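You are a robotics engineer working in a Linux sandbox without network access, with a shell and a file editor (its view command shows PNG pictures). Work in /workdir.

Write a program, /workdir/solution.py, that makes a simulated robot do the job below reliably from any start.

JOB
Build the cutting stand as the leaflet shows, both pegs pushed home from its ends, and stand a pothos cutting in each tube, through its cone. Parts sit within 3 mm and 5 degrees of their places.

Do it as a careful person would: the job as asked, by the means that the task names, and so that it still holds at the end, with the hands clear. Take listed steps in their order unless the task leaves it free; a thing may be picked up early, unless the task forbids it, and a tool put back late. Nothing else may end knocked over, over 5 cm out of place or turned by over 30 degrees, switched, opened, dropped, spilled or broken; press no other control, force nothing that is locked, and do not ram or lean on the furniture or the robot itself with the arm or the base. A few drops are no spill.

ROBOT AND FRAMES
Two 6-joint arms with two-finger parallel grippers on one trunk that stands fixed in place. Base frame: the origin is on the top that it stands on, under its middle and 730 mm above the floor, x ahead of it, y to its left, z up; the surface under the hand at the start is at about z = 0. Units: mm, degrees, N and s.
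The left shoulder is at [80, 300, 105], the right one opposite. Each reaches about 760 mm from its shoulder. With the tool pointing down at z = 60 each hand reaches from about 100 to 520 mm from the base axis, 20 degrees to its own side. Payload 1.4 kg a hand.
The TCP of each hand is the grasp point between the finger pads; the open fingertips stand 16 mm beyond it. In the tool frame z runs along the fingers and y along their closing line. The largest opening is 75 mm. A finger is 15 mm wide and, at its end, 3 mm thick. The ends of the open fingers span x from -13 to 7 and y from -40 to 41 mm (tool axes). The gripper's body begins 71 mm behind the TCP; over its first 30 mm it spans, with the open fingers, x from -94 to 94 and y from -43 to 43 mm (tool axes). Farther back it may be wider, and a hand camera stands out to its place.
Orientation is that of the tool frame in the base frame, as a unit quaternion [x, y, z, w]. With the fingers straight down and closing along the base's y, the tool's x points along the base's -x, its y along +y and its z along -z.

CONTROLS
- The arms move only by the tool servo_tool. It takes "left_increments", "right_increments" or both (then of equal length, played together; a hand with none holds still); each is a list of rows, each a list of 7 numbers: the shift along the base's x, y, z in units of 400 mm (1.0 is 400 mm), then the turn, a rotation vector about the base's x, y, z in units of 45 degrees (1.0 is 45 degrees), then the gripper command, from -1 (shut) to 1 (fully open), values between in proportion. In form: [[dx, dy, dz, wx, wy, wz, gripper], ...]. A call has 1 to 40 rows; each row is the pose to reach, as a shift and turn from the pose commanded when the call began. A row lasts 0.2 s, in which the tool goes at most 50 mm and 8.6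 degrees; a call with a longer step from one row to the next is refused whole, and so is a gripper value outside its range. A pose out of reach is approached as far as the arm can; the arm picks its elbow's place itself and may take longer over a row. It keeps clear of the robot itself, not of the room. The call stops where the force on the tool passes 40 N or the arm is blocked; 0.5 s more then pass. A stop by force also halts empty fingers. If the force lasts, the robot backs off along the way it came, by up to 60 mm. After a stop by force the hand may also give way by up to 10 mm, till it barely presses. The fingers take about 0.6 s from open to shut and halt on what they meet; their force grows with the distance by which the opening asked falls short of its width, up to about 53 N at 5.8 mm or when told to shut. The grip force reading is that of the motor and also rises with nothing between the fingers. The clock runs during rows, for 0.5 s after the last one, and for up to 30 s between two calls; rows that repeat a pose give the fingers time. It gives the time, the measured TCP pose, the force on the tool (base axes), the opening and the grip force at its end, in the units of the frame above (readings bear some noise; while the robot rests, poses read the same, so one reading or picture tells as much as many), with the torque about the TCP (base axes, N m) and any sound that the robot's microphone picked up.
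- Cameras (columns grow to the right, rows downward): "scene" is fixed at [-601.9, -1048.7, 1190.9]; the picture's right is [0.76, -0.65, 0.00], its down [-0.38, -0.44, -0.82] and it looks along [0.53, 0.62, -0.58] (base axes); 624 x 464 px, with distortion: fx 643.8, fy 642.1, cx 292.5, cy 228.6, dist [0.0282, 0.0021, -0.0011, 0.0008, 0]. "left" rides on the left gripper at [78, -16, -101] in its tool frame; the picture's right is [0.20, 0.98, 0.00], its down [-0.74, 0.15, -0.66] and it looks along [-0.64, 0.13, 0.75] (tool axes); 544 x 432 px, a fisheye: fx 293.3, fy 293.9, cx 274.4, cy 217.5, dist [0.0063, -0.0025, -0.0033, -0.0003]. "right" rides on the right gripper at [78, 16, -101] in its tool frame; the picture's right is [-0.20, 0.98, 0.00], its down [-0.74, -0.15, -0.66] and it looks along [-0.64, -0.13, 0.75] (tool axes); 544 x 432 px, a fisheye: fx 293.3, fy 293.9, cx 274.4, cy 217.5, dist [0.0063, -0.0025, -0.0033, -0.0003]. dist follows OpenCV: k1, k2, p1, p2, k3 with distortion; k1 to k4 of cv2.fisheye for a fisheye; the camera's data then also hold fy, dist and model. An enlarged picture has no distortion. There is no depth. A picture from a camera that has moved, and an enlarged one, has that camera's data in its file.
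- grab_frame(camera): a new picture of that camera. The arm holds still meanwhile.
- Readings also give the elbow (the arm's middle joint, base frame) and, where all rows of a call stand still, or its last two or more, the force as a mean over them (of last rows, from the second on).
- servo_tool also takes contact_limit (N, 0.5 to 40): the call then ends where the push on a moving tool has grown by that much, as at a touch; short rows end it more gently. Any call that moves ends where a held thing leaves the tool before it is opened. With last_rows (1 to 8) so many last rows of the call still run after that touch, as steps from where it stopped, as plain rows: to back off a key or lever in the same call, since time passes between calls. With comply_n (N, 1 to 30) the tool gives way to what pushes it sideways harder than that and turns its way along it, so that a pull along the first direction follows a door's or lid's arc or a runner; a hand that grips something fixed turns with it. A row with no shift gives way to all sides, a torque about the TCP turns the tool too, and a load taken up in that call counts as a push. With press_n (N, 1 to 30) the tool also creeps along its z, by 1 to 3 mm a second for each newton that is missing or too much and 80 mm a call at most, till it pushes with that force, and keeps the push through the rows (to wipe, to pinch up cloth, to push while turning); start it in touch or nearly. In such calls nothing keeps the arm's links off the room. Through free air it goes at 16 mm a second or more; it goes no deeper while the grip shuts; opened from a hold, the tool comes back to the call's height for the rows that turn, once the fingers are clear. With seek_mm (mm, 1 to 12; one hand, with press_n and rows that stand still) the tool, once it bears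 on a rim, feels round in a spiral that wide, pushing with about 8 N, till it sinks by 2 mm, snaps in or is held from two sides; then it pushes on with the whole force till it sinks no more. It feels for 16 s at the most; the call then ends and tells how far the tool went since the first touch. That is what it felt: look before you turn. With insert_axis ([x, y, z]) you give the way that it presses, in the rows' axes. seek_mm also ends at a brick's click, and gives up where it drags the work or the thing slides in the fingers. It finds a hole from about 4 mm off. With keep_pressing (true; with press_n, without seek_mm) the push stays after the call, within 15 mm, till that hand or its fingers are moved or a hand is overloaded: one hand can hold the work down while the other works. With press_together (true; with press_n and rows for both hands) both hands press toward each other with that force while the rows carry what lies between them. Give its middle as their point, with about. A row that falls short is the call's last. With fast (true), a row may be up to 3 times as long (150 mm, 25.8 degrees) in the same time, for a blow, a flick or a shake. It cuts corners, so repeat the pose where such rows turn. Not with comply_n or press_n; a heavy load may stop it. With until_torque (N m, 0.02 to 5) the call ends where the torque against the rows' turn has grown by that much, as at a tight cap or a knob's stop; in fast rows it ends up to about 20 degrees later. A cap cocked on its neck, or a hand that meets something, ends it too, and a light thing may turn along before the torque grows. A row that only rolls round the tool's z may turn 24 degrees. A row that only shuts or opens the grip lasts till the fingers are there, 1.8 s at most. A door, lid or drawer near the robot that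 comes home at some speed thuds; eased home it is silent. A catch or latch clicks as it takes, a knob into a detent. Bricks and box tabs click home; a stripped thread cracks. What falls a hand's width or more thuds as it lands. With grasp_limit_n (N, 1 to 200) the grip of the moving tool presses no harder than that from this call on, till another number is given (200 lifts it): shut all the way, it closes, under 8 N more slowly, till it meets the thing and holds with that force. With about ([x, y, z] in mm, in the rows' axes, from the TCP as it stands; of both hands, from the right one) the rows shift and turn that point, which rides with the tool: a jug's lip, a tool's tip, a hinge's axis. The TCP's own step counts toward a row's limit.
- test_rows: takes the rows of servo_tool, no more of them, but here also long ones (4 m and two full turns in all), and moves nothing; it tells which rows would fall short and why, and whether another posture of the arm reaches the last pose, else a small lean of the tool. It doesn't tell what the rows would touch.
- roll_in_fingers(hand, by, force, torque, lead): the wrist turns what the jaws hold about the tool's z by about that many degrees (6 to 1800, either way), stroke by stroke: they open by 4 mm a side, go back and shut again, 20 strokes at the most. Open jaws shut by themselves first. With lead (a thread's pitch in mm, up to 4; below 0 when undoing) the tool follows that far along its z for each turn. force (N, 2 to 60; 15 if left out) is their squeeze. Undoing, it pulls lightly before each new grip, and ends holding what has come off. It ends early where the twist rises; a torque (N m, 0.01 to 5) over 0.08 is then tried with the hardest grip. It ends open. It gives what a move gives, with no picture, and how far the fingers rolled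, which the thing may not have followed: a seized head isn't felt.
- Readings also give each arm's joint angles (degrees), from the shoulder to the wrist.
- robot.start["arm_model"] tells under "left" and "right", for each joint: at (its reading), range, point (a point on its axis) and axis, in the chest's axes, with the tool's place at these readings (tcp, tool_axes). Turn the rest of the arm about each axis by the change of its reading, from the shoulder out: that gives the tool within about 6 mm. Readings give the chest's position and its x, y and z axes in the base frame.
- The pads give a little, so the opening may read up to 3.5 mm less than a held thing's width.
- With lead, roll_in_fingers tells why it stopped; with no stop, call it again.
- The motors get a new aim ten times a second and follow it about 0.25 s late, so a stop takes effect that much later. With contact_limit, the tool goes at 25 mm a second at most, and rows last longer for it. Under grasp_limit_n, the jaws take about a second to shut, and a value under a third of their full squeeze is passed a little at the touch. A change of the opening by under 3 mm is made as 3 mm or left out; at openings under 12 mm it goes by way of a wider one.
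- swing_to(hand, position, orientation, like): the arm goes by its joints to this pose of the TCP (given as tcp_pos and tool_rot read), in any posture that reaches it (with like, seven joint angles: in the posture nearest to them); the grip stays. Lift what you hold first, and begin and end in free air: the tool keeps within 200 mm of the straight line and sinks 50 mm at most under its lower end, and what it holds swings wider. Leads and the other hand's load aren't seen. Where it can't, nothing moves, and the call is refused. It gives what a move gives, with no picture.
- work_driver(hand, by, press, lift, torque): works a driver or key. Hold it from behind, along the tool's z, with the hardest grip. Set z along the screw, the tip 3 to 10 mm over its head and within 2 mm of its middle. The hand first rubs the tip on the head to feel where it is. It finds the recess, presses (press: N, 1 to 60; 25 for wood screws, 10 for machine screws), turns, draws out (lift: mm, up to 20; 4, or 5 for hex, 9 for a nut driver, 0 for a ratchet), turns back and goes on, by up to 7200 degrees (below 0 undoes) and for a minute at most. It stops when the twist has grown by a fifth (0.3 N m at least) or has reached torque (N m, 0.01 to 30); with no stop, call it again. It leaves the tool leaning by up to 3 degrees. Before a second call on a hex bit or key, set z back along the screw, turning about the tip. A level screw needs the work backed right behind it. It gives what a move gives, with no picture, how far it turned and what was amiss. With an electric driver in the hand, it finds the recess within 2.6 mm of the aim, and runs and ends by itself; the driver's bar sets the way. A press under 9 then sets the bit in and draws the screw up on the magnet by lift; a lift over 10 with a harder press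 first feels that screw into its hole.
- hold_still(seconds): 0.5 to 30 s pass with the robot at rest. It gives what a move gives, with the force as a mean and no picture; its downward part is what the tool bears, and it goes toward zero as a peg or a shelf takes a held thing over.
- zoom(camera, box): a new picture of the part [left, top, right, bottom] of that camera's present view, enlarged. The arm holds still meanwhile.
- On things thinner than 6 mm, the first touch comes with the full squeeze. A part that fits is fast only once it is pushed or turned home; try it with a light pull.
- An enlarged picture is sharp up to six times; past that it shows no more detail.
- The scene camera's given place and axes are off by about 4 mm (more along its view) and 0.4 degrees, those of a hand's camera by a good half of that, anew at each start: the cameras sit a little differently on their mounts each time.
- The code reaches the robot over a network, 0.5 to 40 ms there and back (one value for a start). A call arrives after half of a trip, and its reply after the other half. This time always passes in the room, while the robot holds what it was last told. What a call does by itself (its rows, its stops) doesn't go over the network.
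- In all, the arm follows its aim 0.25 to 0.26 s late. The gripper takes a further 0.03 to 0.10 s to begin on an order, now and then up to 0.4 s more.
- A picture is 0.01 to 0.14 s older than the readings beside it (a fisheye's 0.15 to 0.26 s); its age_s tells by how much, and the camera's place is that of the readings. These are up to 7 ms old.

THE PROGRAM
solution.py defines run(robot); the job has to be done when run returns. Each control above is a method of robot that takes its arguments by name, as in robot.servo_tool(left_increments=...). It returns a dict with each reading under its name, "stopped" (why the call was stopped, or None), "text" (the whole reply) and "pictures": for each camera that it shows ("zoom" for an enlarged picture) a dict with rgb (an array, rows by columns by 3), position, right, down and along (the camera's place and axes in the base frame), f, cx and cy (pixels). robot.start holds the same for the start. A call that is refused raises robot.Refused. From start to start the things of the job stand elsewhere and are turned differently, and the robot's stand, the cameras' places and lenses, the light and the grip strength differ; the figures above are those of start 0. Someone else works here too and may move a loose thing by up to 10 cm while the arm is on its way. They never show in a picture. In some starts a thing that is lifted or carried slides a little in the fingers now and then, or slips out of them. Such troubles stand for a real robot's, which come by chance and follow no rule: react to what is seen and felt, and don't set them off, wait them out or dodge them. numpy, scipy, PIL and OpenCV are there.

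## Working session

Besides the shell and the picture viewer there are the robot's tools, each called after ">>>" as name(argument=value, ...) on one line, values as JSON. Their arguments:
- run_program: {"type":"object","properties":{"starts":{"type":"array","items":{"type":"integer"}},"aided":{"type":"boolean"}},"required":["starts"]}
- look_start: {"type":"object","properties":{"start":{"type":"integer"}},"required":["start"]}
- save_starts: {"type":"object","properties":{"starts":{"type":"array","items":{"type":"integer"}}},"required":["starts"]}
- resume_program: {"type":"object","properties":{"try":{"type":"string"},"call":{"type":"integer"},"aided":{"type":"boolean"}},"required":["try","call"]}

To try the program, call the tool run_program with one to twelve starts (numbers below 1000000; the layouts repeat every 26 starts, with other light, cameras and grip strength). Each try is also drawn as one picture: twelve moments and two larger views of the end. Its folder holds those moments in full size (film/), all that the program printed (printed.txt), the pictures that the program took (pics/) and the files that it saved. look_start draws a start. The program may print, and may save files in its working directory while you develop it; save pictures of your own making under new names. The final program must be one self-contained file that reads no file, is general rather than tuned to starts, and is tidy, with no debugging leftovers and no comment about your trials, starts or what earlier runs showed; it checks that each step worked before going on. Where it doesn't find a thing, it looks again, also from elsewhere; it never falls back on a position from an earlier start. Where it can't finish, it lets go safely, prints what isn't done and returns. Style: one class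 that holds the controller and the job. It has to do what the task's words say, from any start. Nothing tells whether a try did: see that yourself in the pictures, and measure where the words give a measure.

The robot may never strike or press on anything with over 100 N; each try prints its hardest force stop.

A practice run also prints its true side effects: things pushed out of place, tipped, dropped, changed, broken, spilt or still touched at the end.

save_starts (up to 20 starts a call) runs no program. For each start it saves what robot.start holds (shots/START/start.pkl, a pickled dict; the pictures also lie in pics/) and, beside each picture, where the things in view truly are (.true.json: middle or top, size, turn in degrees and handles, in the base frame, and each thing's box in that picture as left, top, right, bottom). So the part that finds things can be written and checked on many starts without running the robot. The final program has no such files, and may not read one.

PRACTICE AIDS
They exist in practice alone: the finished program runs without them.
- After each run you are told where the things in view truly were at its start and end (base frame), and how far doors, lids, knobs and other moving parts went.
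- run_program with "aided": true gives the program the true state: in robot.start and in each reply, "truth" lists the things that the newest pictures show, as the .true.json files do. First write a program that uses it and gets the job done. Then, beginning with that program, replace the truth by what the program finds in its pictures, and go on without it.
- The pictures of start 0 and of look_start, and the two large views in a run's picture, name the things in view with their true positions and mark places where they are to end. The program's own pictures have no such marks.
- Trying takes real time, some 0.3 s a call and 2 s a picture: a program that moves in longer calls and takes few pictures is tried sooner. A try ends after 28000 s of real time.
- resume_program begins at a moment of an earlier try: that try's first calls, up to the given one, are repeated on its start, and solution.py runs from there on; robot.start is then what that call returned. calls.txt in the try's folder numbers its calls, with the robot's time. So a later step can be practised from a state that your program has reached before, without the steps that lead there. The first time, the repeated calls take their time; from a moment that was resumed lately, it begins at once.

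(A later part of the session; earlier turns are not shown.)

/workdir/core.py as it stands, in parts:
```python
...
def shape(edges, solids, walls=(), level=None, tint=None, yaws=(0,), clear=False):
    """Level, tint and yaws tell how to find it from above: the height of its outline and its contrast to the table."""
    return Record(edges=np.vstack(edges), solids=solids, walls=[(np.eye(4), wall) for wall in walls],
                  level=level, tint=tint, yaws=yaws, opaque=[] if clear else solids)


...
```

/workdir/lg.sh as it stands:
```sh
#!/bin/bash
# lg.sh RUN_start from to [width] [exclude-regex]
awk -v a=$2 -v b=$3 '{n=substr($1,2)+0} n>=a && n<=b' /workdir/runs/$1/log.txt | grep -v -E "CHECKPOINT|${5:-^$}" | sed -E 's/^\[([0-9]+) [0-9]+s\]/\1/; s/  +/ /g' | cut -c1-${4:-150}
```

```bash
cd /workdir && ls runs/035_start182 | grep -v -E "^(v|k)[0-9]" ; ls runs/035_start182/film | head -20; cat sheet.py; cat tmp/ds.py; cat tmp/pl.py; cat tmp/fall.py; cat tmp/why.py
```

```text
calls.txt
film
film.png
log.txt
map.png
pics
printed.txt
solution.py
survey.pkl
00_0s.png
01_89s.png
02_156s.png
03_342s.png
04_536s.png
05_926s.png
06_1144s.png
07_1566s.png
08_1934s.png
09_2689s.png
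10_3189s.png
11_3612s.png
import sys,glob,cv2,numpy as np
d=sorted(glob.glob(f'/workdir/runs/*{sys.argv[1]}'))[-1];size=int(sys.argv[2]);F=[]
for a in sys.argv[3:]:
    r=[int(x) for x in a.split('-')]
    for n in range(r[0],r[-1]+1): F+=glob.glob(f'{d}/v{n:03d}_*.jpg')
I=[cv2.resize(cv2.imread(f),(size,size),interpolation=cv2.INTER_AREA) for f in F];c=min(len(I),1650//size)
while len(I)%c: I.append(I[0]*0)
cv2.imwrite('/workdir/tmp/o.png',np.vstack([np.hstack(I[i:i+c]) for i in range(0,len(I),c)]))
import sys,pickle,cv2,numpy as np,glob
sys.path.insert(0,'/workdir')
from core import *
np.set_printoptions(precision=2,suppress=True,linewidth=170)
def load(n,run=None):
    f=sorted(glob.glob(f'/workdir/runs/{run or "*"}_start{n}/data.pkl'))[-1]
    d=pickle.load(open(f,'rb'));V=[]
    for t,v in d['views']:
        rgb=cv2.imdecode(v['rgb'],1)
        w=make_view(dict(rgb=rgb,f=v['f'],cx=v['centre'][0],cy=v['centre'][1]),v['C'],v['blockers']);w.tag=t;w.rgb=rgb;V.append(w)
    d['views']=V
    t=[t for t in d['truth'] if 'board' in t['name']][0]
    d['fix']=d['board']@inverse(flat(*t['centre'][:2],t['yaw']))
    for t in d['truth']: t['T']=d['fix']@flat(*t['centre'][:2],t['yaw'])
    return d
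def sheet(ims,cols=6,size=320,name='/workdir/tmp/o.png'):
    ims=[cv2.resize(i,(size,size),interpolation=cv2.INTER_AREA) for i in ims]
    while len(ims)%cols: ims.append(ims[0]*0)
    cv2.imwrite(name,np.vstack([np.hstack(ims[i:i+cols]) for i in range(0,len(ims),cols)])[...,::-1])
def upright(v):
    "picture turned so that up is up"
    u=v.C[2,:2];k=int(np.round(np.arctan2(u[0],-u[1])/np.pi*2))%4
    return np.ascontiguousarray(np.rot90(v.rgb,k))
def draw(v,form,T,blockers=(),col=(255,0,0),im=None,gap=5):
    im=v.rgb.copy() if im is None else im
    for p in visible_edges(v,form,T,blockers,gap)[1]: cv2.circle(im,(int(p[0]*16+.5),int(p[1]*16+.5)),10,col,-1,cv2.LINE_AA,4)
    return im
def rect(v,T,ur,vr,s=6,g=10):
    "plane z=0 of T; u right, v up"
    u=np.arange(ur[0],ur[1],1/s);w=np.arange(vr[1],vr[0],-1/s)
    P=np.stack(list(np.meshgrid(u,w))+[np.zeros((len(w),len(u)))],-1)
    im=sample(v.rgb,pixels(v,apply(inverse(v.C)@T,P))).copy()
    im=(255*(im/255.)**0.7).astype(np.uint8)
    if g:
        o=im.copy()
        for x in np.arange(np.ceil(ur[0]/g)*g,ur[1],g):
            o[:,int((x-ur[0])*s+.5)]=(0,255,255);cv2.putText(im,str(int(x)),(int((x-ur[0])*s)+2,12),0,.4,(255,255,0))
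        for y in np.arange(np.floor(vr[1]/g)*g,vr[0],-g):
            o[min(int((vr[1]-y)*s+.5),len(o)-1)]=(0,255,255);cv2.putText(im,str(int(y)),(2,int((vr[1]-y)*s)-2),0,.4,(255,255,0))
        im=cv2.addWeighted(im,.7,o,.3,0)
    return im
def cuboid(c,s,trim=1.5):
    c,h=np.array(c,float),np.array(s)/2;out=[]
    for k in range(3):
        for p in grid(*[(0,) if j==k else(-1,1) for j in range(3)]):
            e=np.eye(3)[k];out.append(line(c+(p-e)*h,c+(p+e)*h,trim))
    return np.vstack(out)
from scipy.spatial import cKDTree
def pfit(V,Ts,fn,p,ps,cam=(1.5,1.5,1.5,.3,.3,.3),reaches=(10,8,6,4,4,3,3,2,2),blockers=()):
    p0=p=np.array(p,float);ps=np.array(ps,float);n=len(p);Ts=list(Ts);T0=list(Ts)
    for reach in reaches:
        f=fn(p);fs=[fn(p+1e-4*e) for e in np.eye(n)];A=[];B=[];W=[]
        for k,(v,T) in enumerate(zip(V,Ts)):
            pts,uv,nr,J=visible_edges(v,f,T,blockers,3)
            if not len(pts): continue
            eye=apply(inverse(T),v.C[:3,3]);o=outline(f,eye)[:,:3];i=cKDTree(o).query(pts)[1]
            D=[]
            for g in fs:
                o2=outline(g,eye)[:,:3];j=cKDTree(o2).query(pts)[1];dd=(o2[j]-pts)/1e-4;dd[norm(dd)>10]=0;D.append((dd*J[:,:3]).sum(1))
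            off,cl=nearest_edges(v,uv,nr,reach);M=np.zeros((len(pts),n+6*len(V)));M[:,:n]=np.array(D).T;M[:,n+6*k:n+6*k+6]=J
            A.append(M);B.append(off);W.append(cl)
        A,B,W=np.vstack(A),np.hstack(B),np.hstack(W);pr=1/np.r_[ps,np.tile(cam,len(V))]**2*4;x=np.zeros(len(pr))
        st=np.r_[p-p0,np.hstack([untwist(inverse(a)@b) for a,b in zip(T0,Ts)])]
        for sc in(.6,.36,.24):
            w=W/(1+((B-A@x)/max(sc*reach,.6))**2)**2;H=A.T@(A*w[:,None])+np.diag(pr);x=np.linalg.solve(H,A.T@(w*B)-pr*st)
        p=p+x[:n];Ts=[T@twist(x[n+6*k:n+6*k+6]) for k,T in enumerate(Ts)]
    print('p',p,'\nsd',np.sqrt(np.diag(np.linalg.inv(H))[:n])*2,'share',((abs(B-A@x)<1)&(W>0)).mean())
    return p,Ts
def unkeep(f):
    tag,n,V,args=pickle.load(open(f,'rb'))
    for v in V:
        v.rgb=cv2.imdecode(v.image,1);v.image=v.rgb.astype(np.uint16)*64
        if not hasattr(v,'doubt'): v.doubt=v.f*np.radians(.2)*(tag not in('search','survey'))
    return V,args
import time,os
os.environ['OMP_NUM_THREADS']='1'
from ds import *
np.set_printoptions(precision=1)
def state(n):
    F=[f'/workdir/tmp/st/{n}.pkl'] if '_' not in str(n) else glob.glob(f'/workdir/state/{n}*')
    b=Builder.__new__(Builder);b.__dict__.update(pickle.load(open(F[0],'rb'))[1]);b.measured=lambda t:True;b.searching=False
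    for t in b.things:
        t.moves=getattr(t,'moves',0);t.lost=getattr(t,'lost',False)
        if t.kind=='cutting': t.T=shift(z=max(2.7-apply(t.T,CUTTING_OUTLINE[:2])[:,2].min(),0))@t.T
    if not hasattr(b,'tabletop'): b.tabletop=np.vstack([grid((60,),(-330,330)),corners(b.solids(b.things))[:,:2]])
    for a in b.arms.values(): a.bearing=np.zeros(6)
    return b
def desc(b,m):
    if m is None: return 'NONE'
    G=m.grip;f=[i for i,p in enumerate(GRIPS[m.thing.kind]) if p is m.part][0]
    return f"{m.thing.kind[:3]}{m.thing.serial}({m.thing.T[0,3]:.0f},{m.thing.T[1,3]:.0f}) {m.hand[0]}{f} c{m.cost:.0f} L{np.degrees(np.arccos(-G[2,2])):.0f}"+('' if m.seat is not None else '>({:.0f},{:.0f})'.format(*m.leave.stations[0][:2,3]))
def draw_map(b,name='/workdir/tmp/o.png',k=1):
    im=np.full((800*k,1600*k,3),255,np.uint8)
    def px(P): return np.c_[(800-P[:,1])*k,(760-P[:,0])*k].astype(np.int32)
    for a in b.arms.values(): cv2.circle(im,tuple(px(a.foot[None,:3,3])[0].tolist()),50*k,(0,0,0),1)
    for t in b.things:
        for s in b.solids([t]): cv2.polylines(im,[cv2.convexHull(px(corners([s])))],True,(0,140,0) if t.kind=='cutting' else (0,0,200),1)
        cv2.putText(im,f'{t.kind[:2]}{t.serial}',tuple(px(t.T[None,:3,3])[0].tolist()),0,.5*k,(200,0,0))
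    if name: cv2.imwrite(name,im)
    return im
def simulate(n,verbose=False,b=None):
    b=b or state(n);t0=time.time();out=[];worst=0
    for kind,seats in STEPS.items():
        for it in range(len(seats)+8):
            free=b.free_seats(kind)
            if not free or not b.loose(kind): break
            t1=time.time();m=b.next_move(kind,free);worst=max(worst,time.time()-t1)
            if not m: pickle.dump((0,{k:v for k,v in b.__dict__.items() if k!='measured'}),open(f'/workdir/tmp/st/{n}s.pkl','wb'));return out+[f'STUCK {kind} '+str([(t.serial,t.T[:3,3].round().tolist()) for t in b.loose(kind)])],b
            if verbose or m.seat is None or m.cost>FAIR_COST: out.append(desc(b,m))
            t=m.thing
            if m.seat is None:
                t.T=shift(*b.rng.normal(size=2)*2,-2.3*(t.kind=='cutting'))@m.leave.stations[0]@m.turn;t.host=None;t.moves+=1
            else:
                t.T=b.board.T@m.seat@m.turn;t.seat=m.seat;t.host=b.board
                if kind=='cutting': t.T=t.T@shift(z=92)@turn('x',-7)@shift(z=-92)
        else: return out+['LOOP '+kind],b
    return out+[f'ok {time.time()-t0:.0f}s worst {worst:.0f}s'],b
if __name__=='__main__':
    for n in sys.argv[1:]:
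        if n!='-v': print(n,' | '.join(simulate(n,'-v' in sys.argv)[0]),flush=True)
from pl import *
def upto(n,kind,rng):
    b=state(n)
    for k,seats in STEPS.items():
        L=b.loose(k);m=len(seats) if k!=kind else rng.integers(len(seats))
        for t,s in list(zip(L,seats))[:m]: t.T=b.board.T@s;t.seat=s;t.host=b.board
        if k==kind: return b
def trial(n,kind,ri,rng):
    b=upto(n,kind,rng);t=b.loose(kind)[0]
    for o in b.loose(kind)[1:]: o.kind_='x'
    rest=rests(kind)[ri]
    for _ in range(200):
        T=flat(*rng.uniform((150,-450,0),(520,450,360)))@rest;t.T=T;t.host=None
        if b.gap(t,b.solids([o for o in b.things if o is not t]))>3: break
    t.moves=0;others=b.loose(kind)[1:];lo=b.loose
    b.loose=lambda *k:[x for x in lo(*k) if len(k)>1 or x not in others]
    out=[f'({T[0,3]:.0f},{T[1,3]:.0f},{yaw_of(T@inverse(rest)):.0f})']
    for it in range(7):
        m=b.next_move(kind,b.free_seats(kind)[:1])
        if not m: return False,out+['STUCK']
        out.append(desc(b,m).split(' ',1)[1]+('' if m.thing is t else '*'))
        if m.seat is not None: return True,out
        m.thing.T=toppled(m.thing.kind,m.leave.stations[0])@m.turn;m.thing.moves+=1;m.thing.host=None
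    return False,out
if __name__=='__main__':
  for kind in sys.argv[2:]:
    kind,ris=kind.split(":")
    for ri in map(int,ris):
        rng=np.random.default_rng(ri)
        for k in range(int(sys.argv[1])):
            t0=time.time();n=[0,1,5,9,12,14,23,25][k%8];ok,out=trial(n,kind,ri,rng);print(kind,ri,n,'OK ' if ok else 'BAD',' | '.join(out),f'{time.time()-t0:.0f}s',flush=True)
from pl import *
from collections import Counter
def why(b,t,part,T=None,turns=None,hands=SIDE,rise=(0,)):
    T=t.T if T is None else T;turns=part.symmetry if turns is None else turns
    g,k=grid(np.arange(len(part.grips)),np.arange(len(turns))).T
    for h in hands:
      for r in rise:
        P=shift(z=r)@T@turns[k]@part.grips[g];a=b.solve(h,P);s=b.slack(h,a)
        f=hand_balls(h,part.opening);low=apply(P,f[:,:3])[...,2].min(1)
        i=np.flatnonzero((s>1.5)&(low>-.3))
        if not len(i): print('  ',h,r,'no reach; best slack',s[low>-.3].max().round(1) if (low>-.3).any() else None, a[np.argmax(np.where(low>-.3,s,-999))].round(),'reachable but low',low[s>1.5].max().round(1) if (s>1.5).any() else None);continue
        groups=[(f'{o.kind}{o.serial}',b.solids([o])) for o in b.things if o is not t]+[('room',b.room),('arm',moved(b.arm_solids(OTHER[h],a=parked(OTHER[h])),np.eye(4),8))]
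        i=i[::len(i)//300+1]
        G=np.array([b.clearance(h,a[i],S,part.opening,floor=-50,far=20) for _,S in groups]);fl=b.clearance(h,a[i],[],part.opening,far=20);sf=b.clearance(h,a[i],[],part.opening,floor=-50,far=20)
        G=np.vstack([sf,G,fl+2]);names=['self']+[n for n,_ in groups]+['floor']
        o=np.argsort(-G.min(0))[:3]
        print('  ',h,r,len(i),'reach; ok',(G.min(0)>3).sum(),[(names[G[:,j].argmin()],round(G[:,j].min(),1),'lean',round(np.degrees(np.arccos(-part.grips[g[i[j]]][2,2]))),'at',part.grips[g[i[j]]][:3,3].round().tolist()) for j in o])
def case(n,serial,strip=(),rise=(0,)):
    b=state(n);t=[t for t in b.things if t.serial==serial][0]
    b.things=[o for o in b.things if o is t or o.kind not in strip]
    print(n,t.kind,serial,t.T[:3,3].round(),'z',t.T[:3,2].round(2),'yaw',yaw_of(t.T).round(),'lying_on',[o.serial for o in b.lying_on(t)])
    for p in GRIPS[t.kind]: why(b,t,p,turns=turn('z', [(np.degrees(np.arctan2(t.T[2, 1], t.T[2, 0])) + 7.5) % 15 - 7.5]) if t.kind=='cutting' else None,rise=rise,hands=SIDE)
    return b,t
if __name__=='__main__':
    S=('tube','cone','peg','rail','upright','plate')
    for n,s in ((2,21),(2,23),(4,21),(8,21),(20,21),(20,22),(22,20),(22,21),(22,23),(23,21),(24,21),(24,22),(6,15)): case(n,s,S)
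    for n,s in ((3,10),(13,14),(16,11),(15,7),(18,10),(0,15)): case(n,s)
```

```bash
cd /workdir && python3 -c "
import cv2,numpy as np
I=[cv2.imread(f'runs/035_start{s}/film.png') for s in (182,185,187,190)]
print([i.shape for i in I])
h=I[0].shape[0]
J=[i[int(h*0.55):] for i in I]
cv2.imwrite('tmp/o.png',np.vstack([cv2.resize(j,None,fx=.8,fy=.8,interpolation=cv2.INTER_AREA) for j in J]))
"
```

```text
[(1000, 1280, 3), (1000, 1280, 3), (1000, 1280, 3), (1000, 1280, 3)]
```

View /workdir/tmp/o.png

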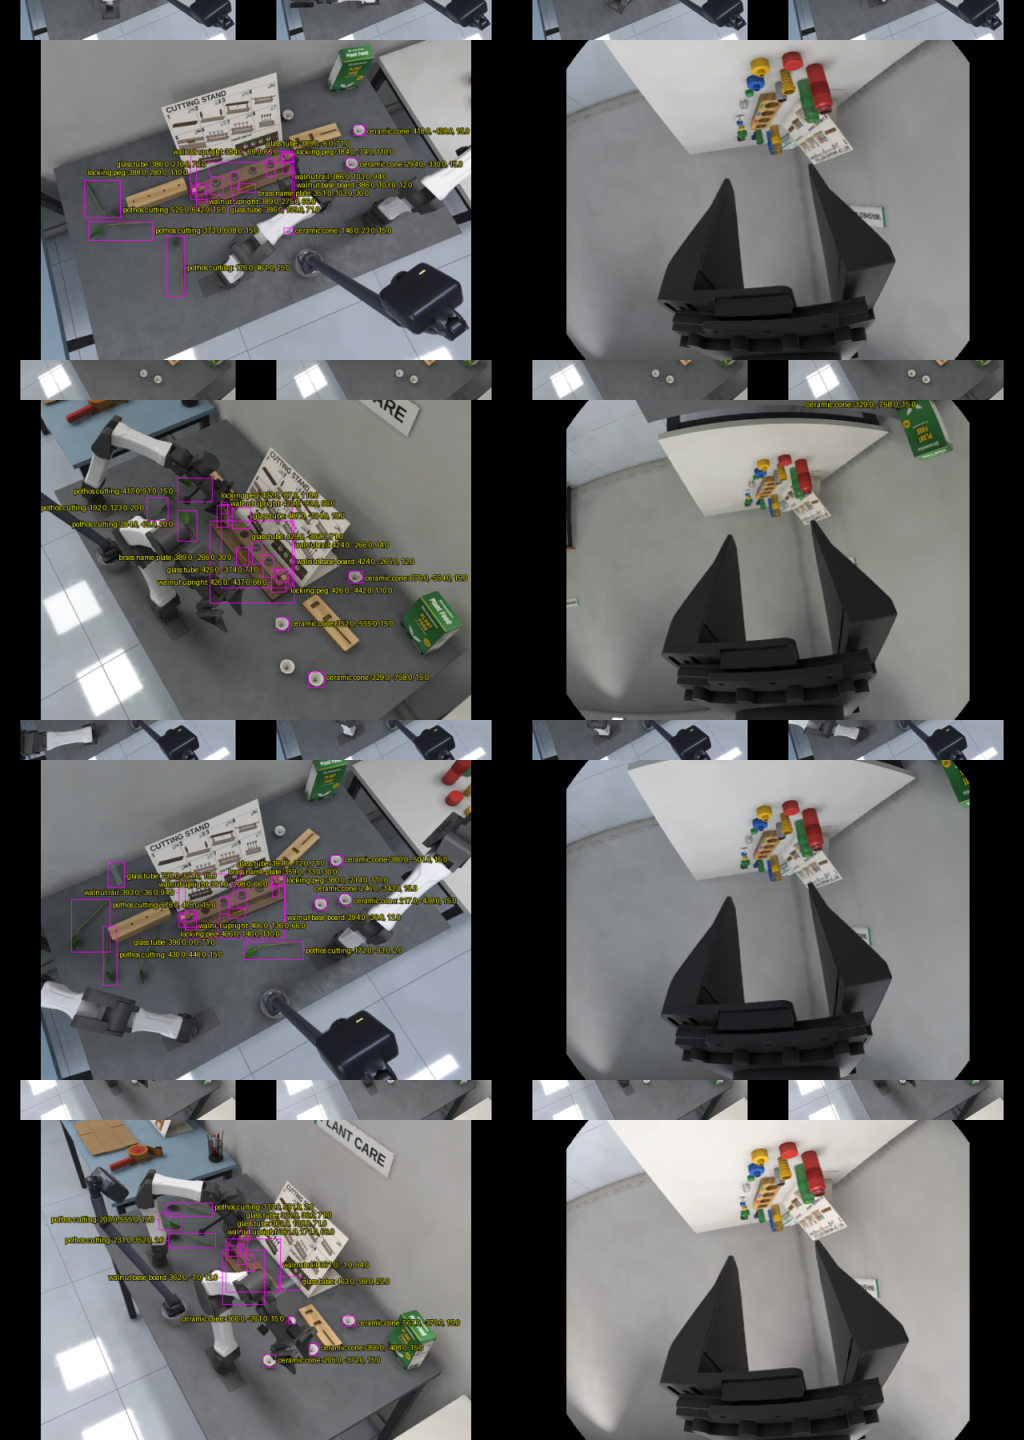

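```bash
cd /workdir && for f in runs/0{26,27,28,32,35}_*/log.txt; do n=$(grep -c "=== take" $f); s=$(grep -E "REPLY.*left the tool|TROUBLE.*slipped|INJECT" $f | sed -E 's/^\[([0-9]+) [0-9]+s\]/\1/' | cut -c1-110 | tr '\n' '|'); echo "$f takes $n : $s"; done | cut -c1-420
```

```text
runs/026_start53/log.txt takes 6 : 498 REPLY servo_tool tcp [171.1, 592.2, 394.1] [397.3, 140.9, 76.4] {} stopped in row 1 (right hand): the held|499 === TROUBLE the plate slipped out of the right hand ['g', 'mount', 'feel_in', 'line_up', 'g', 'settle', 'w|
runs/026_start55/log.txt takes 2 : 
runs/026_start56/log.txt takes 19 : 736 REPLY servo_tool tcp [230.0, 312.7, 22.5] [168.6, -592.1, 398.0] {'grasp_limit_n': 200} stopped in row 4 (|800 REPLY servo_tool tcp [364.7, 158.7, 41.0] [171.8, -595.9, 392.3] {'grasp_limit_n': 200} stopped in row 1 (|
runs/026_start59/log.txt takes 23 : 508 REPLY servo_tool tcp [166.5, 593.8, 381.1] [415.8, -54.8, 231.6] {} stopped in row 16 (right hand): the he|509 === TROUBLE the tube slipped out of the right hand ['g', 'mount', 'lower_in', 'line_up', 'g', 'settle', 'w|1046 REPLY servo_tool tcp [165.4, 589.0, 386.4] [274.7, 417.0, 116.1] {} stopped in row 3 (right hand): the he|1047 === TROUBLE the cutting slipped out of the rig
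runs/026_start60/log.txt takes 18 : 
runs/026_start61/log.txt takes 17 : 802 REPLY servo_tool tcp [163.7, 580.1, 388.8] [207.2, 144.6, 21.4] {} stopped in row 1 (right hand): the held|
runs/027_start78/log.txt takes 3 : 346 REPLY servo_tool tcp [404.3, 633.6, 30.0] [155.1, -581.4, 369.0] {'grasp_limit_n': 200} stopped in row 2 (|
runs/027_start81/log.txt takes 3 : 213 REPLY servo_tool tcp [218.0, 95.9, 17.4] [150.0, -579.2, 376.2] {'grasp_limit_n': 200} stopped in row 4 (l|
runs/027_start82/log.txt takes 3 : 
runs/027_start83/log.txt takes 3 : 
runs/027_start85/log.txt takes 3 : 
runs/027_start86/log.txt takes 3 : 
runs/027_start87/log.txt takes 3 : 
runs/027_start90/log.txt takes 3 : 215 REPLY servo_tool tcp [335.1, 328.7, 17.8] [179.4, -593.1, 384.3] {'grasp_limit_n': 6} stopped in row 4 (le|282 REPLY servo_tool tcp [147.3, 582.5, 371.7] [291.6, 156.0, 40.9] {'grasp_limit_n': 6} stopped in row 4 (rig|
runs/027_start92/log.txt takes 3 : 212 REPLY servo_tool tcp [181.4, 460.8, 19.8] [167.6, -586.2, 379.1] {'grasp_limit_n': 200} stopped in row 4 (|282 REPLY servo_tool tcp [416.2, 574.0, 21.9] [163.7, -584.6, 382.8] {'grasp_limit_n': 200} stopped in row 3 (|
runs/028_start104/log.txt takes 21 : 
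runs/028_start105/log.txt takes 7 : 520 REPLY servo_tool tcp [168.5, 591.8, 394.7] [224.1, 160.0, 247.6] {} stopped in row 8 (right hand): the hel|521 === TROUBLE the tube slipped out of the right hand ['g', 'mount', 'sight_seat', 'go_to', 'g', 'go', 'follo|
runs/028_start107/log.txt takes 9 : 
runs/028_start108/log.txt takes 21 : 
runs/028_start109/log.txt takes 10 : 
runs/028_start111/log.txt takes 21 : 
runs/028_start112/log.txt takes 19 : 
runs/028_start113/log.txt takes 22 : 
runs/028_start115/log.txt takes 17 : 
runs/032_start158/log.txt takes 21 : 751 REPLY servo_tool tcp [257.6, 366.7, 20.3] [169.3, -592.1, 390.8] {'grasp_limit_n': 200} stopped in row 4 (|925 REPLY servo_tool tcp [595.9, 380.4, 31.7] [169.3, -594.6, 389.8] {'grasp_limit_n': 200} stopped in row 4 (|966 REPLY servo_tool tcp [580.6, 329.5, 53.5] [169.5, -594.5, 389.9] {} stopped in row 7 (left hand): the held|
runs/032_start162/log.txt takes 27 : 335 REPLY servo_tool tcp [372.6, 532.3, 18.7] [167.8, -594.5, 382.3] {'grasp_limit_n': 200} stopped in row 4 (|1560 REPLY servo_tool tcp [199.0, 551.1, 21.9] [166.7, -596.1, 377.9] {'grasp_limit_n': 200} stopped in row 4 |1648 REPLY servo_tool tcp [117.6, 669.7, 34.1] [165.2, -597.2, 377.8] {'grasp_limit_n': 200} stopped in row 4 |1700 REPLY servo_tool tcp [116.8, 539.1, 23.3] [16
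runs/032_start166/log.txt takes 20 : 774 REPLY servo_tool tcp [258.4, 159.5, 22.3] [162.4, -584.8, 380.3] {'grasp_limit_n': 200} stopped in row 4 (|845 REPLY servo_tool tcp [647.8, 352.0, 26.2] [163.3, -586.3, 380.1] {'grasp_limit_n': 200} stopped in row 4 (|
runs/032_start169/log.txt takes 28 : 439 REPLY servo_tool tcp [286.6, 384.7, 15.5] [161.3, -583.9, 370.6] {'grasp_limit_n': 200} stopped in row 4 (|494 REPLY servo_tool tcp [93.8, 482.3, 25.2] [161.3, -583.9, 370.5] {'grasp_limit_n': 200} stopped in row 4 (l|562 REPLY servo_tool tcp [299.6, 427.7, 30.1] [161.4, -583.9, 370.5] {} stopped in row 4 (left hand): the held|1072 REPLY servo_tool tcp [504.2, 353.2, 64.5] [15
runs/032_start171/log.txt takes 25 : 804 REPLY servo_tool tcp [154.0, 576.3, 375.5] [312.3, -379.4, 154.0] {} stopped in row 4 (right hand): the he|805 === TROUBLE the cone slipped out of the right hand ['g', 'mount', 'sight_seat', 'go_to', 'g', 'go', 'follo|
runs/032_start173/log.txt takes 6 : 460 REPLY servo_tool tcp [168.5, 585.7, 397.0] [397.8, -66.2, 72.7] {} stopped in row 3 (right hand): the held|461 === TROUBLE the plate slipped out of the right hand ['g', 'mount', 'back_out', 'glide', 'follow', 'command|
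runs/032_start175/log.txt takes 20 : 787 REPLY servo_tool tcp [603.9, 258.2, 88.9] [163.0, -584.1, 377.8] {} stopped in row 6 (left hand): the held|925 REPLY servo_tool tcp [323.1, 346.2, 34.5] [163.7, -590.6, 380.8] {} stopped in row 1 (left hand): the held|992 REPLY servo_tool tcp [345.4, 600.5, 28.4] [163.1, -586.4, 378.6] {'grasp_limit_n': 200} stopped in row 4 (|
runs/032_start177/log.txt takes 0 : 
runs/032_start178/log.txt takes 6 : 521 REPLY servo_tool tcp [175.9, 579.0, 386.4] [352.1, -238.5, 175.9] {} stopped in row 17 (right hand): the h|522 === TROUBLE the plate slipped out of the right hand ['g', 'mount', 'sight_seat', 'go_to', 'g', 'go', 'foll|
runs/032_start179/log.txt takes 23 : 1118 REPLY servo_tool tcp [357.3, 520.7, 23.0] [167.2, -592.8, 396.8] {'grasp_limit_n': 200} stopped in row 4 |1235 REPLY servo_tool tcp [569.7, 215.2, 20.5] [167.4, -593.3, 392.6] {'grasp_limit_n': 200} stopped in row 3 |1281 REPLY servo_tool tcp [164.0, 594.7, 382.9] [174.7, -80.1, 23.6] {'grasp_limit_n': 200} stopped in row 4 (|
runs/035_start182/log.txt takes 13 : 630 === INJECT ('tube', 4) 0.91 (382.2,215.7,142.7 yaw -44.8 tilt 0.3)|632 === TROUBLE the tube slipped out of the left hand ['g', 'mount', 'sight_seat', 'go_to', 'go', 'g', 'set_fi|
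runs/035_start183/log.txt takes 17 : 685 === INJECT ('cone', 4) 0.07 (122.3,-83.8,64.6 yaw -0.1 tilt 0.2)|687 === TROUBLE the cone slipped out of the left hand ['g', 'mount', 'sight_seat', 'go_to', 'go', 'g', 'set_fi|
runs/035_start185/log.txt takes 11 : 558 === INJECT ('tube', 3) 0.54 (494.5,-23.7,148.1 yaw -23.5 tilt 0.4)|560 === TROUBLE the tube slipped out of the right hand ['g', 'mount', 'sight_seat', 'go_to', 'go', 'g', 'set_f|
runs/035_start186/log.txt takes 14 : 216 REPLY servo_tool tcp [399.8, 159.6, 40.6] [168.8, -595.2, 393.0] {'grasp_limit_n': 200} stopped in row 4 (|334 REPLY servo_tool tcp [158.1, 591.6, 399.4] [274.0, -122.3, 53.9] {} stopped in row 6 (right hand): the hel|335 === TROUBLE the rail slipped out of the right hand ['take', 'take', 'glide', 'follow', 'command', 'lose']|514 REPLY servo_tool tcp [160.8, 589.8, 393.9] [533
runs/035_start187/log.txt takes 11 : 612 === INJECT ('tube', 4) 0.14 (656.1,329.6,101.8 yaw 0.3 tilt 2.1)|614 === TROUBLE the tube slipped out of the left hand ['g', 'mount', 'sight_seat', 'go_to', 'go', 'g', 'set_fi|
runs/035_start189/log.txt takes 21 : 727 === INJECT ('cone', 4) 0.53 (339.6,26.1,188.3 yaw 33.2 tilt 0.1)|729 === TROUBLE the cone slipped out of the left hand ['g', 'mount', 'sight_seat', 'go_to', 'go', 'g', 'set_fi|958 REPLY servo_tool tcp [273.7, 429.7, 34.9] [158.7, -586.2, 381.8] {'grasp_limit_n': 200} stopped in row 4 (|962 === INJECT ('cutting', 2) 0.93 (402.9,17.5,202.2 yaw -133.7 tilt 0.4)|964 === TROUBLE th
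runs/035_start190/log.txt takes 12 : 600 === INJECT ('tube', 2) 0.93 (347.6,-17.8,158.1 yaw -42.5 tilt 4.3)|602 === TROUBLE the tube slipped out of the left hand ['g', 'mount', 'sight_seat', 'go_to', 'go', 'g', 'set_fi|
runs/035_start191/log.txt takes 26 : 731 === INJECT ('cone', 2) 0.64 (358.4,-86.8,179.6 yaw 70.2 tilt 5.5)|733 === TROUBLE the cone slipped out of the left hand ['g', 'mount', 'sight_seat', 'go_to', 'go', 'g', 'set_fi|1077 === INJECT ('cutting', 3) 0.51 (591.0,236.9,150.4 yaw -152.0 tilt 51.1)|1079 === TROUBLE the cutting slipped out of the left hand ['g', 'mount', 'sight_seat', 'go_to', 'go', 'g', 'se|1245 REPLY ser
runs/035_start194/log.txt takes 23 : 723 === INJECT ('cone', 4) 0.08 (292.4,-534.0,67.9 yaw -0.1 tilt 0.6)|725 === TROUBLE the cone slipped out of the right hand ['g', 'mount', 'sight_seat', 'go_to', 'go', 'g', 'set_f|902 REPLY servo_tool tcp [334.4, 329.0, 19.0] [179.0, -585.6, 392.9] {'grasp_limit_n': 200} stopped in row 3 (|977 REPLY servo_tool tcp [548.2, 405.5, 26.5] [179.7, -592.1, 388.7] {'grasp_limit_n': 200}
```

```bash
cd /workdir && ./lg.sh 035_start186 495 520 260; echo; ./lg.sh 032_start178 505 523 260; echo; ./lg.sh 026_start53 478 500 220; grep -E "^ *(51[2-5])\b" runs/035_start186/calls.txt | cut -c1-300
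```

```text
496 settle False [-0.2 0. 1.6] rot [-0.2 -0.1 0.1]
497 locate stand 1 pic 82 share 0.85 n 694 moved [-1.3 0.1 0.3 -0.2 0. 0.1] (393.8,-103.3,0.3 yaw -90.5 tilt 0.2)
498 locate_along peg 1 pic 83 share 0.51 n 88 moved [-0.2 0.1 0.1 0.4 -0.4 0.2] (395.9,71.3,101.5 yaw -90.3 tilt 0.4)
498 offset peg14 gap 0.2 aside 0.3
498 squeeze_home === peg14 SEATED host board (395.8,71.1,101.4 yaw -90.5 tilt 0.2)
499 === take plate9 (510.0,-549.5,12.0 yaw -96.4 tilt 0.0) right[0] cost 5.8 seat 0 tcp [-0. -8. 31.] lean 50 a [-34. 27. 102. 5. -21. -19.]
500 set_fingers right 75 -> 75.1 force 0.0
503 settle True [0.7 0.4 0.7] rot [ 0.1 -0.1 -0.1]
504 locate plate 1 pic 84 share 0.98 n 175 moved [ 1.1 3.2 0.7 -1.1 -0.3 0.1] (513.1,-550.9,12.7 yaw -96.4 tilt 1.1)
506 settle True [-0.4 -0.1 -1. ] rot [ 0.1 0.1 -0.2]
510 settle False [1.3 0.3 2.4] rot [-0.2 -0.1 0.2]
511 set_fingers right 0 -> 68.9 force 59.5
513 held pic 85 share 0.97 n 288 slid [ 0.8 -0.2 -0.3 0.3 1.2 0.4]
514 REPLY servo_tool tcp [160.8, 589.8, 393.9] [533.8, -522.6, 191.1] {} stopped in row 5 (right hand): the held thing left the tool; the commanded pose is now the measured one ['stopped in row 5 (right hand): the held thing left the tool; the commanded pose i
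515 set_fingers right 75 -> 74.9 force 0.1
515 === TROUBLE the plate slipped out of the right hand ['g', 'mount', 'sight_seat', 'go_to', 'go', 'g', 'go', 'follow', 'command', 'lose']

505 === take plate9 (499.3,-578.6,12.1 yaw -92.1 tilt 0.0) right[0] cost 5.0 seat 0 tcp [-0. -8. 31.] lean 54 a [-40. 29. 102. 3. -29. -25.]
506 set_fingers right 75 -> 74.8 force 0.1
509 settle False [ 0.3 -1.2 0. ] rot [-0.1 -0.2 -0.3]
510 locate plate 1 pic 92 share 0.90 n 181 moved [ 1.4 -3.7 -1. 0.3 1.2 8.2] (495.6,-579.9,11.1 yaw -83.9 tilt 1.3)
514 settle False [-0.3 1. 0.5] rot [0.3 0.2 0. ]
516 settle True [-0.1 0.3 -0.8] rot [ 0.1 -0. 0.1]
517 set_fingers right 0 -> 68.7 force 52.9
519 held pic 93 share 0.58 n 111 slid [-2.1 -0.1 2.8 1.6 0.9 1.3]
520 held pic 94 share 0.71 n 133 slid [-3.4 0.1 2.1 -0.9 10.3 -0.1]
520 held pic 95 share 0.86 n 113 slid [ 8.3 -0. 10.4 0.2 9.5 0.6]
520 held pic 96 share 0.82 n 111 slid [-5.5 -0. -2. 0.4 8.6 0.6]
520 held pic 97 share 0.96 n 52 slid [ 3. -0. 13.8 3.8 -6.7 3.3]
521 REPLY servo_tool tcp [175.9, 579.0, 386.4] [352.1, -238.5, 175.9] {} stopped in row 17 (right hand): the held thing left the tool; the commanded pose is now the measured one ['heard: thud', 'stopped in row 17 (right hand): the held thing left the tool; the
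522 set_fingers right 75 -> 75.1 force 0.1
522 === TROUBLE the plate slipped out of the right hand ['g', 'mount', 'sight_seat', 'go_to', 'g', 'go', 'follow', 'command', 'lose']

478 === take plate9 (587.9,-250.2,11.9 yaw -100.1 tilt 0.0) right[0] cost 4.7 seat 0 tcp [-0. -6. 28.] lean 60 a [ 10. 27. 111. -16. 17. 11.]
479 set_fingers right 75 -> 75.0 force 0.2
482 settle False [-0.9 0.1 -1.1] rot [-0.2 0.3 0.2]
483 locate plate 1 pic 62 share 1.00 n 179 moved [-0.2 0.2 0.2 -0.3 -0.2 0.1] (588.1,-250.0,12.1 yaw -100.0 tilt 0.4)
485 settle True [-0.6 -0.7 -0.2] rot [-0. 0.1 0. ]
488 settle True [-0.2 0.1 0.6] rot [ 0.2 -0.1 -0. ]
489 set_fingers right 0 -> 69.2 force 54.9
491 held pic 63 share 0.90 n 182 slid [-0.2 -0. 0.9 0.1 -0.1 -0. ]
493 settle False [-1.4 -3.1 -7.7] rot [-1.2 0.7 0.1]
494 held pic 64 share 0.87 n 250 slid [-0.3 0.2 -0.1 -0.1 3.2 0. ]
495 locate stand 1 pic 65 share 0.84 n 458 moved [-0.5 -0.3 0.2 -0.1 0. 0. ] (427.7,137.3,0.2 yaw -87.9 tilt 0.1)
498 REPLY servo_tool tcp [171.1, 592.2, 394.1] [397.3, 140.9, 76.4] {} stopped in row 1 (right hand): the held thing left the tool; the commanded pose is now the measured one ['stopped in row 1 (right hand): the held thi
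498 offset plate9 gap -0.2 aside 0.6
499 set_fingers right 75 -> 75.0 force 0.1
499 === TROUBLE the plate slipped out of the right hand ['g', 'mount', 'feel_in', 'line_up', 'g', 'settle', 'wiggle', 'command', 'lose']
512 1164.3 s servo_tool
513 1164.4 s zoom
514 1167.1 s servo_tool
515 1168.9 s servo_tool
```

```bash
cd /workdir && grep -E "===|FAILED" runs/035_start183/log.txt | tail -14 | cut -c1-230; echo; grep -E "===|FAILED" runs/035_start194/log.txt | tail -24 | cut -c1-230
```

```text
[687 1790s] === TROUBLE the cone slipped out of the left hand ['g', 'mount', 'sight_seat', 'go_to', 'go', 'g', 'set_fingers', 'command', 'lose']
[699 1818s] find_lost === cone10 loose host None (123.2,-84.1,0.9 yaw -0.0 tilt 0.1)
[700 1821s] === take cone10 (123.2,-84.1,0.9 yaw -0.0 tilt 0.1) left[0] cost 2.6 seat -108 tcp [ 0.  0. 26.] lean 30 a [-79.  13. 115.  22.   6.   9.]
[727 1896s] mount === cone10 SEATED host board (422.9,245.0,111.3 yaw -87.8 tilt 0.1)
[741 1918s] === take cutting22 (695.5,397.0,4.0 yaw 135.5 tilt 83.9) left[0] cost 5.2 seat 108 tcp [ -4.  10. 142.] lean 90 a [ 30.  66.  52.   6.  25. -67.]
[758 1946s] === TROUBLE the fingers missed the cutting ['take', 'take']
[772 1965s] find_lost === cutting22 loose host None (683.7,398.8,2.7 yaw 168.4 tilt 89.2)
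[785 1983s] === take cutting23 (537.4,546.6,2.7 yaw -165.1 tilt 78.4) left[0] cost 7.1 seat 36 tcp [ -4. -12. 145.] lean 75 a [ 17.  42.  68.  56.  -1. -83.]
[814 2034s] go FAILED left [-54.1  17.2  83.3  66.8 -74.  103.3]
[814 2034s] === TROUBLE the left arm finds no free way ['g', 'mount', 'sight_seat', 'go_to']
[815 2041s] go FAILED left [ 31.  -34.6 139.7  65.2   1.1 -67.6]
[815 2041s] === TROUBLE the left arm finds no free way ['put_away', 'g', 'set_down', 'go_to']
[816 2045s] go FAILED left [-21.9 -10.5 125.4  75.2   4.   85.4]
[816 2045s] === TROUBLE the left arm finds no free way ['put_away', 'g', 'set_down', 'go_to']

[736 1860s] find_lost === cone13 loose host None (293.0,-533.5,0.8 yaw -0.0 tilt 0.2)
[737 1862s] === take cone13 (293.0,-533.5,0.8 yaw -0.0 tilt 0.2) right[0] cost 2.8 seat 108 tcp [ 0.  0. 26.] lean 40 a [-44.  -6. 140.   6.   1.   0.]
[765 1944s] mount === cone13 SEATED host board (392.8,-308.3,110.9 yaw -92.2 tilt 0.0)
[792 1992s] === take cutting22 (445.0,185.5,2.7 yaw -119.4 tilt 84.8) right[0] cost 6.7 seat 36 tcp [ -9.   1. 147.] lean 60 a [64. 50. 56. 58. 19. 48.]
[834 2126s] mount === cutting22 LOST host board (394.6,-236.5,22.6 yaw -41.6 tilt 0.1)
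[847 2153s] find_lost === cutting22 SEATED host board (391.9,-232.7,19.2 yaw -41.5 tilt 3.7)
[848 2156s] === take cutting23 (527.3,60.2,2.7 yaw 65.8 tilt 84.4) left[0] cost 5.7 seat 108 tcp [ -5.  10. 142.] lean 90 a [ -2.  60.  64.  11.  44. -50.]
[865 2183s] === TROUBLE the fingers missed the cutting ['take', 'take']
[879 2202s] find_lost === cutting23 loose host None (533.0,63.4,2.7 yaw 118.6 tilt 89.8)
[892 2220s] === take cutting21 (405.1,190.9,4.2 yaw 158.6 tilt 84.7) left[0] cost 3.8 seat -36 tcp [ -4.   0. 142.] lean 90 a [   9.    7.  122.   54.   -5. -107.]
[930 2326s] mount === cutting21 LOST host board (398.6,-165.1,22.5 yaw -42.3 tilt 0.2)
[945 2351s] find_lost === cutting21 SEATED host board (388.9,-163.1,18.4 yaw -38.4 tilt 4.6)
[958 2371s] === take cutting20 (688.2,426.9,2.8 yaw -111.5 tilt 85.0) left[0] cost 7.7 seat -108 tcp [-12.   4. 137.] lean 60 a [  4.  46.  67.  46. -18.  -4.]
[997 2468s] === TROUBLE the left arm cannot reach that far ['g', 'mount', 'lower_in', 'line_up', 'aim_at_seat', 'pressing', 'reach']
[1009 2496s] set_down === cutting20 LOST host None (424.1,292.4,5.0 yaw -178.4 tilt 84.0)
[1023 2513s] find_lost === cutting20 loose host None (420.1,306.2,2.7 yaw 112.7 tilt 78.8)
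[1024 2516s] === take cutting20 (420.1,306.2,2.7 yaw 112.7 tilt 78.8) right[0] cost 6.0 seat -108 tcp [ -8.   2. 142.] lean 90 a [  61.   45.   88.   -3.  -40. -105.]
[1044 2552s] === TROUBLE the fingers missed the cutting ['take', 'take']
[1060 2576s] find_lost === cutting20 loose host None (412.1,330.8,2.7 yaw 119.9 tilt 79.6)
[1061 2579s] === take cutting20 (412.1,330.8,2.7 yaw 119.9 tilt 79.6) right[0] cost 6.4 seat -108 tcp [-11.   8. 142.] lean 90 a [ 60.  50.  96. -33. -49. -96.]
[1107 2701s] mount === cutting20 LOST host board (401.2,-92.6,22.8 yaw 61.8 tilt 0.2)
[1121 2730s] find_lost === cutting20 SEATED host board (402.5,-95.0,19.1 yaw 53.4 tilt 3.4)
[1122 2762s] === take cutting23 (533.0,63.4,2.7 yaw 118.6 tilt 89.8) left[1] cost 15.2 RELAY (198.9,46.4,5.0 yaw -34.7 tilt 90.0) tcp [-10.   9.  81.] lean 135 a [-27.  58.  52.  42. -35. -46.]
[1143 2804s] === TROUBLE the fingers missed the cutting ['take', 'take']
```

```bash
cd /workdir && ./lg.sh 035_start183 741 816 170; echo; ./lg.sh 035_start194 848 866 170;  ./lg.sh 035_start194 1024 1045 170
```

```text
741 fit_cutting 4 pic 179 score 0.94 [-2.7 2.3 1.3 -1.3 -1.2 -5.1] (695.5,397.0,4.0 yaw 135.5 tilt 83.9)
741 === take cutting22 (695.5,397.0,4.0 yaw 135.5 tilt 83.9) left[0] cost 5.2 seat 108 tcp [ -4. 10. 142.] lean 90 a [ 30. 66. 52. 6. 25. -67.]
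742 set_fingers left 22 -> 21.1 force 0.0
744 settle True [ 0.3 -1. -0.4] rot [0.1 0.3 0.4]
745 fit_cutting 6 pic 180 score 0.94 [ 0.1 0. 0.1 0.1 0.1 -0.4] (695.4,397.2,4.1 yaw 134.4 tilt 83.9)
747 settle True [-0.3 -0.4 -0.6] rot [-0.2 0.2 0.1]
751 settle False [-0.7 1.8 -0.5] rot [-0.3 -0.2 0.1]
752 set_fingers left 4.7 -> 4.8 force 3.0
753 set_fingers left 8.803178511445253 -> 9.2 force 0.1
754 set_fingers left 4.7 -> 3.8 force 0.0
756 set_fingers left 22 -> 21.8 force 0.1
758 settle False [-0.2 -2. -5.4] rot [-0.1 0.6 -0.1]
758 === TROUBLE the fingers missed the cutting ['take', 'take']
772 fit_cutting 4 pic 184 score 0.92 [ 9.6 0.4 -0.3 9. 1.8 33.9] (683.7,398.8,1.9 yaw 168.4 tilt 89.2)
772 find_lost === cutting22 loose host None (683.7,398.8,2.7 yaw 168.4 tilt 89.2)
785 fit_cutting 4 pic 188 score 0.83 [ 1.8 0.1 -3.7 -0.4 0.7 -90.6] (537.4,546.6,1.5 yaw -165.1 tilt 78.4)
785 === take cutting23 (537.4,546.6,2.7 yaw -165.1 tilt 78.4) left[0] cost 7.1 seat 36 tcp [ -4. -12. 145.] lean 75 a [ 17. 42. 68. 56. -1. -83.]
786 set_fingers left 22 -> 21.8 force 0.1
788 settle False [-1.3 -0.5 -0. ] rot [-0. 0.2 -0.1]
789 fit_cutting 6 pic 189 score 0.85 [ 0.8 0.9 0.3 -0.2 0. 0.1] (537.2,546.1,1.9 yaw -165.1 tilt 78.6)
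793 settle False [1.3 1.1 1.4] rot [ 0.1 -0.1 0. ]
797 settle False [1.8 0.2 1.6] rot [ 0.1 -0.2 -0.1]
798 set_fingers left 4.7 -> 5.6 force 0.0
799 set_fingers left 9.642671863187388 -> 9.2 force 0.0
800 set_fingers left 4.7 -> 4.8 force 1.5
801 set_fingers left 10.954164102459645 -> 10.8 force 0.2
802 set_fingers left 4.7 -> 5.5 force 0.0
803 set_fingers left 9.932467001704655 -> 9.1 force 0.0
804 set_fingers left 4.7 -> 4.6 force 2.3
805 set_fingers left 10.017674739962262 -> 9.1 force 0.0
806 set_fingers left 4.7 -> 4.6 force 2.2
807 set_fingers left 9.835898443789093 -> 9.2 force 0.0
808 set_fingers left 4.7 -> 4.8 force 1.6
809 set_fingers left 9.08656106766196 -> 9.5 force 0.0
810 set_fingers left 4.7 -> 4.9 force 1.2
811 set_fingers left 10.917378200834186 -> 10.9 force 0.0
812 set_fingers left 4.7 -> 4.3 force 3.2
814 fit_cutting 1 pic 190 score 0.35 [ 0. -0. 0.2 -0. 15. 2. ] (550.5,531.9,-2.2 yaw -158.5 tilt 64.1)
814 green_share 0.50 marks 2
814 go FAILED left [-54.1 17.2 83.3 66.8 -74. 103.3]
814 === TROUBLE the left arm finds no free way ['g', 'mount', 'sight_seat', 'go_to']
815 go FAILED left [ 31. -34.6 139.7 65.2 1.1 -67.6]
815 === TROUBLE the left arm finds no free way ['put_away', 'g', 'set_down', 'go_to']
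816 go FAILED left [-21.9 -10.5 125.4 75.2 4. 85.4]
816 === TROUBLE the left arm finds no free way ['put_away', 'g', 'set_down', 'go_to']

848 === take cutting23 (527.3,60.2,2.7 yaw 65.8 tilt 84.4) left[0] cost 5.7 seat 108 tcp [ -5. 10. 142.] lean 90 a [ -2. 60. 64. 11. 44. -50.]
849 set_fingers left 22 -> 20.9 force 0.0
852 settle True [ 0.1 -0.4 0.2] rot [0.1 0.3 0.3]
853 fit_cutting 6 pic 212 score 0.85 [ 0.2 0. 0.1 0.2 0.1 -0.6] (527.3,60.4,2.6 yaw 61.5 tilt 84.5)
855 settle True [-0.7 0.5 -0.8] rot [0.1 0.3 0.1]
859 settle True [ 0.1 -0.1 1. ] rot [0.2 0. 0. ]
861 set_fingers left 4.7 -> 4.0 force 0.1
863 set_fingers left 22 -> 21.9 force 0.1
865 settle True [ 1. -0.3 0.3] rot [ 0.2 -0.2 0. ]
865 === TROUBLE the fingers missed the cutting ['take', 'take']
1024 === take cutting20 (420.1,306.2,2.7 yaw 112.7 tilt 78.8) right[0] cost 6.0 seat -108 tcp [ -8. 2. 142.] lean 90 a [ 61. 45. 88. -3. -40. -105.]
1025 set_fingers right 22 -> 21.5 force 0.1
1030 settle False [ 2.9 -1.9 0.7] rot [-0.1 0.2 -0. ]
1031 fit_cutting 6 pic 262 score 0.95 [ 2.1 1.9 -0.7 -0. 0.3 2.5] (420.3,306.2,0.0 yaw 113.3 tilt 79.0)
1033 settle True [-0. -0.9 0.2] rot [-0.1 0. 0.1]
1037 settle True [0.5 0.1 0.2] rot [ 0. -0.1 0.1]
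1038 set_fingers right 4.7 -> 4.9 force 0.0
1039 set_fingers right 11.354416343297595 -> 11.0 force 0.0
1040 set_fingers right 4.7 -> 4.2 force 0.1
1042 set_fingers right 22 -> 22.0 force 0.1
1044 settle False [0.1 1. 1.8] rot [0.1 0. 0.1]
1044 === TROUBLE the fingers missed the cutting ['take', 'take']
```

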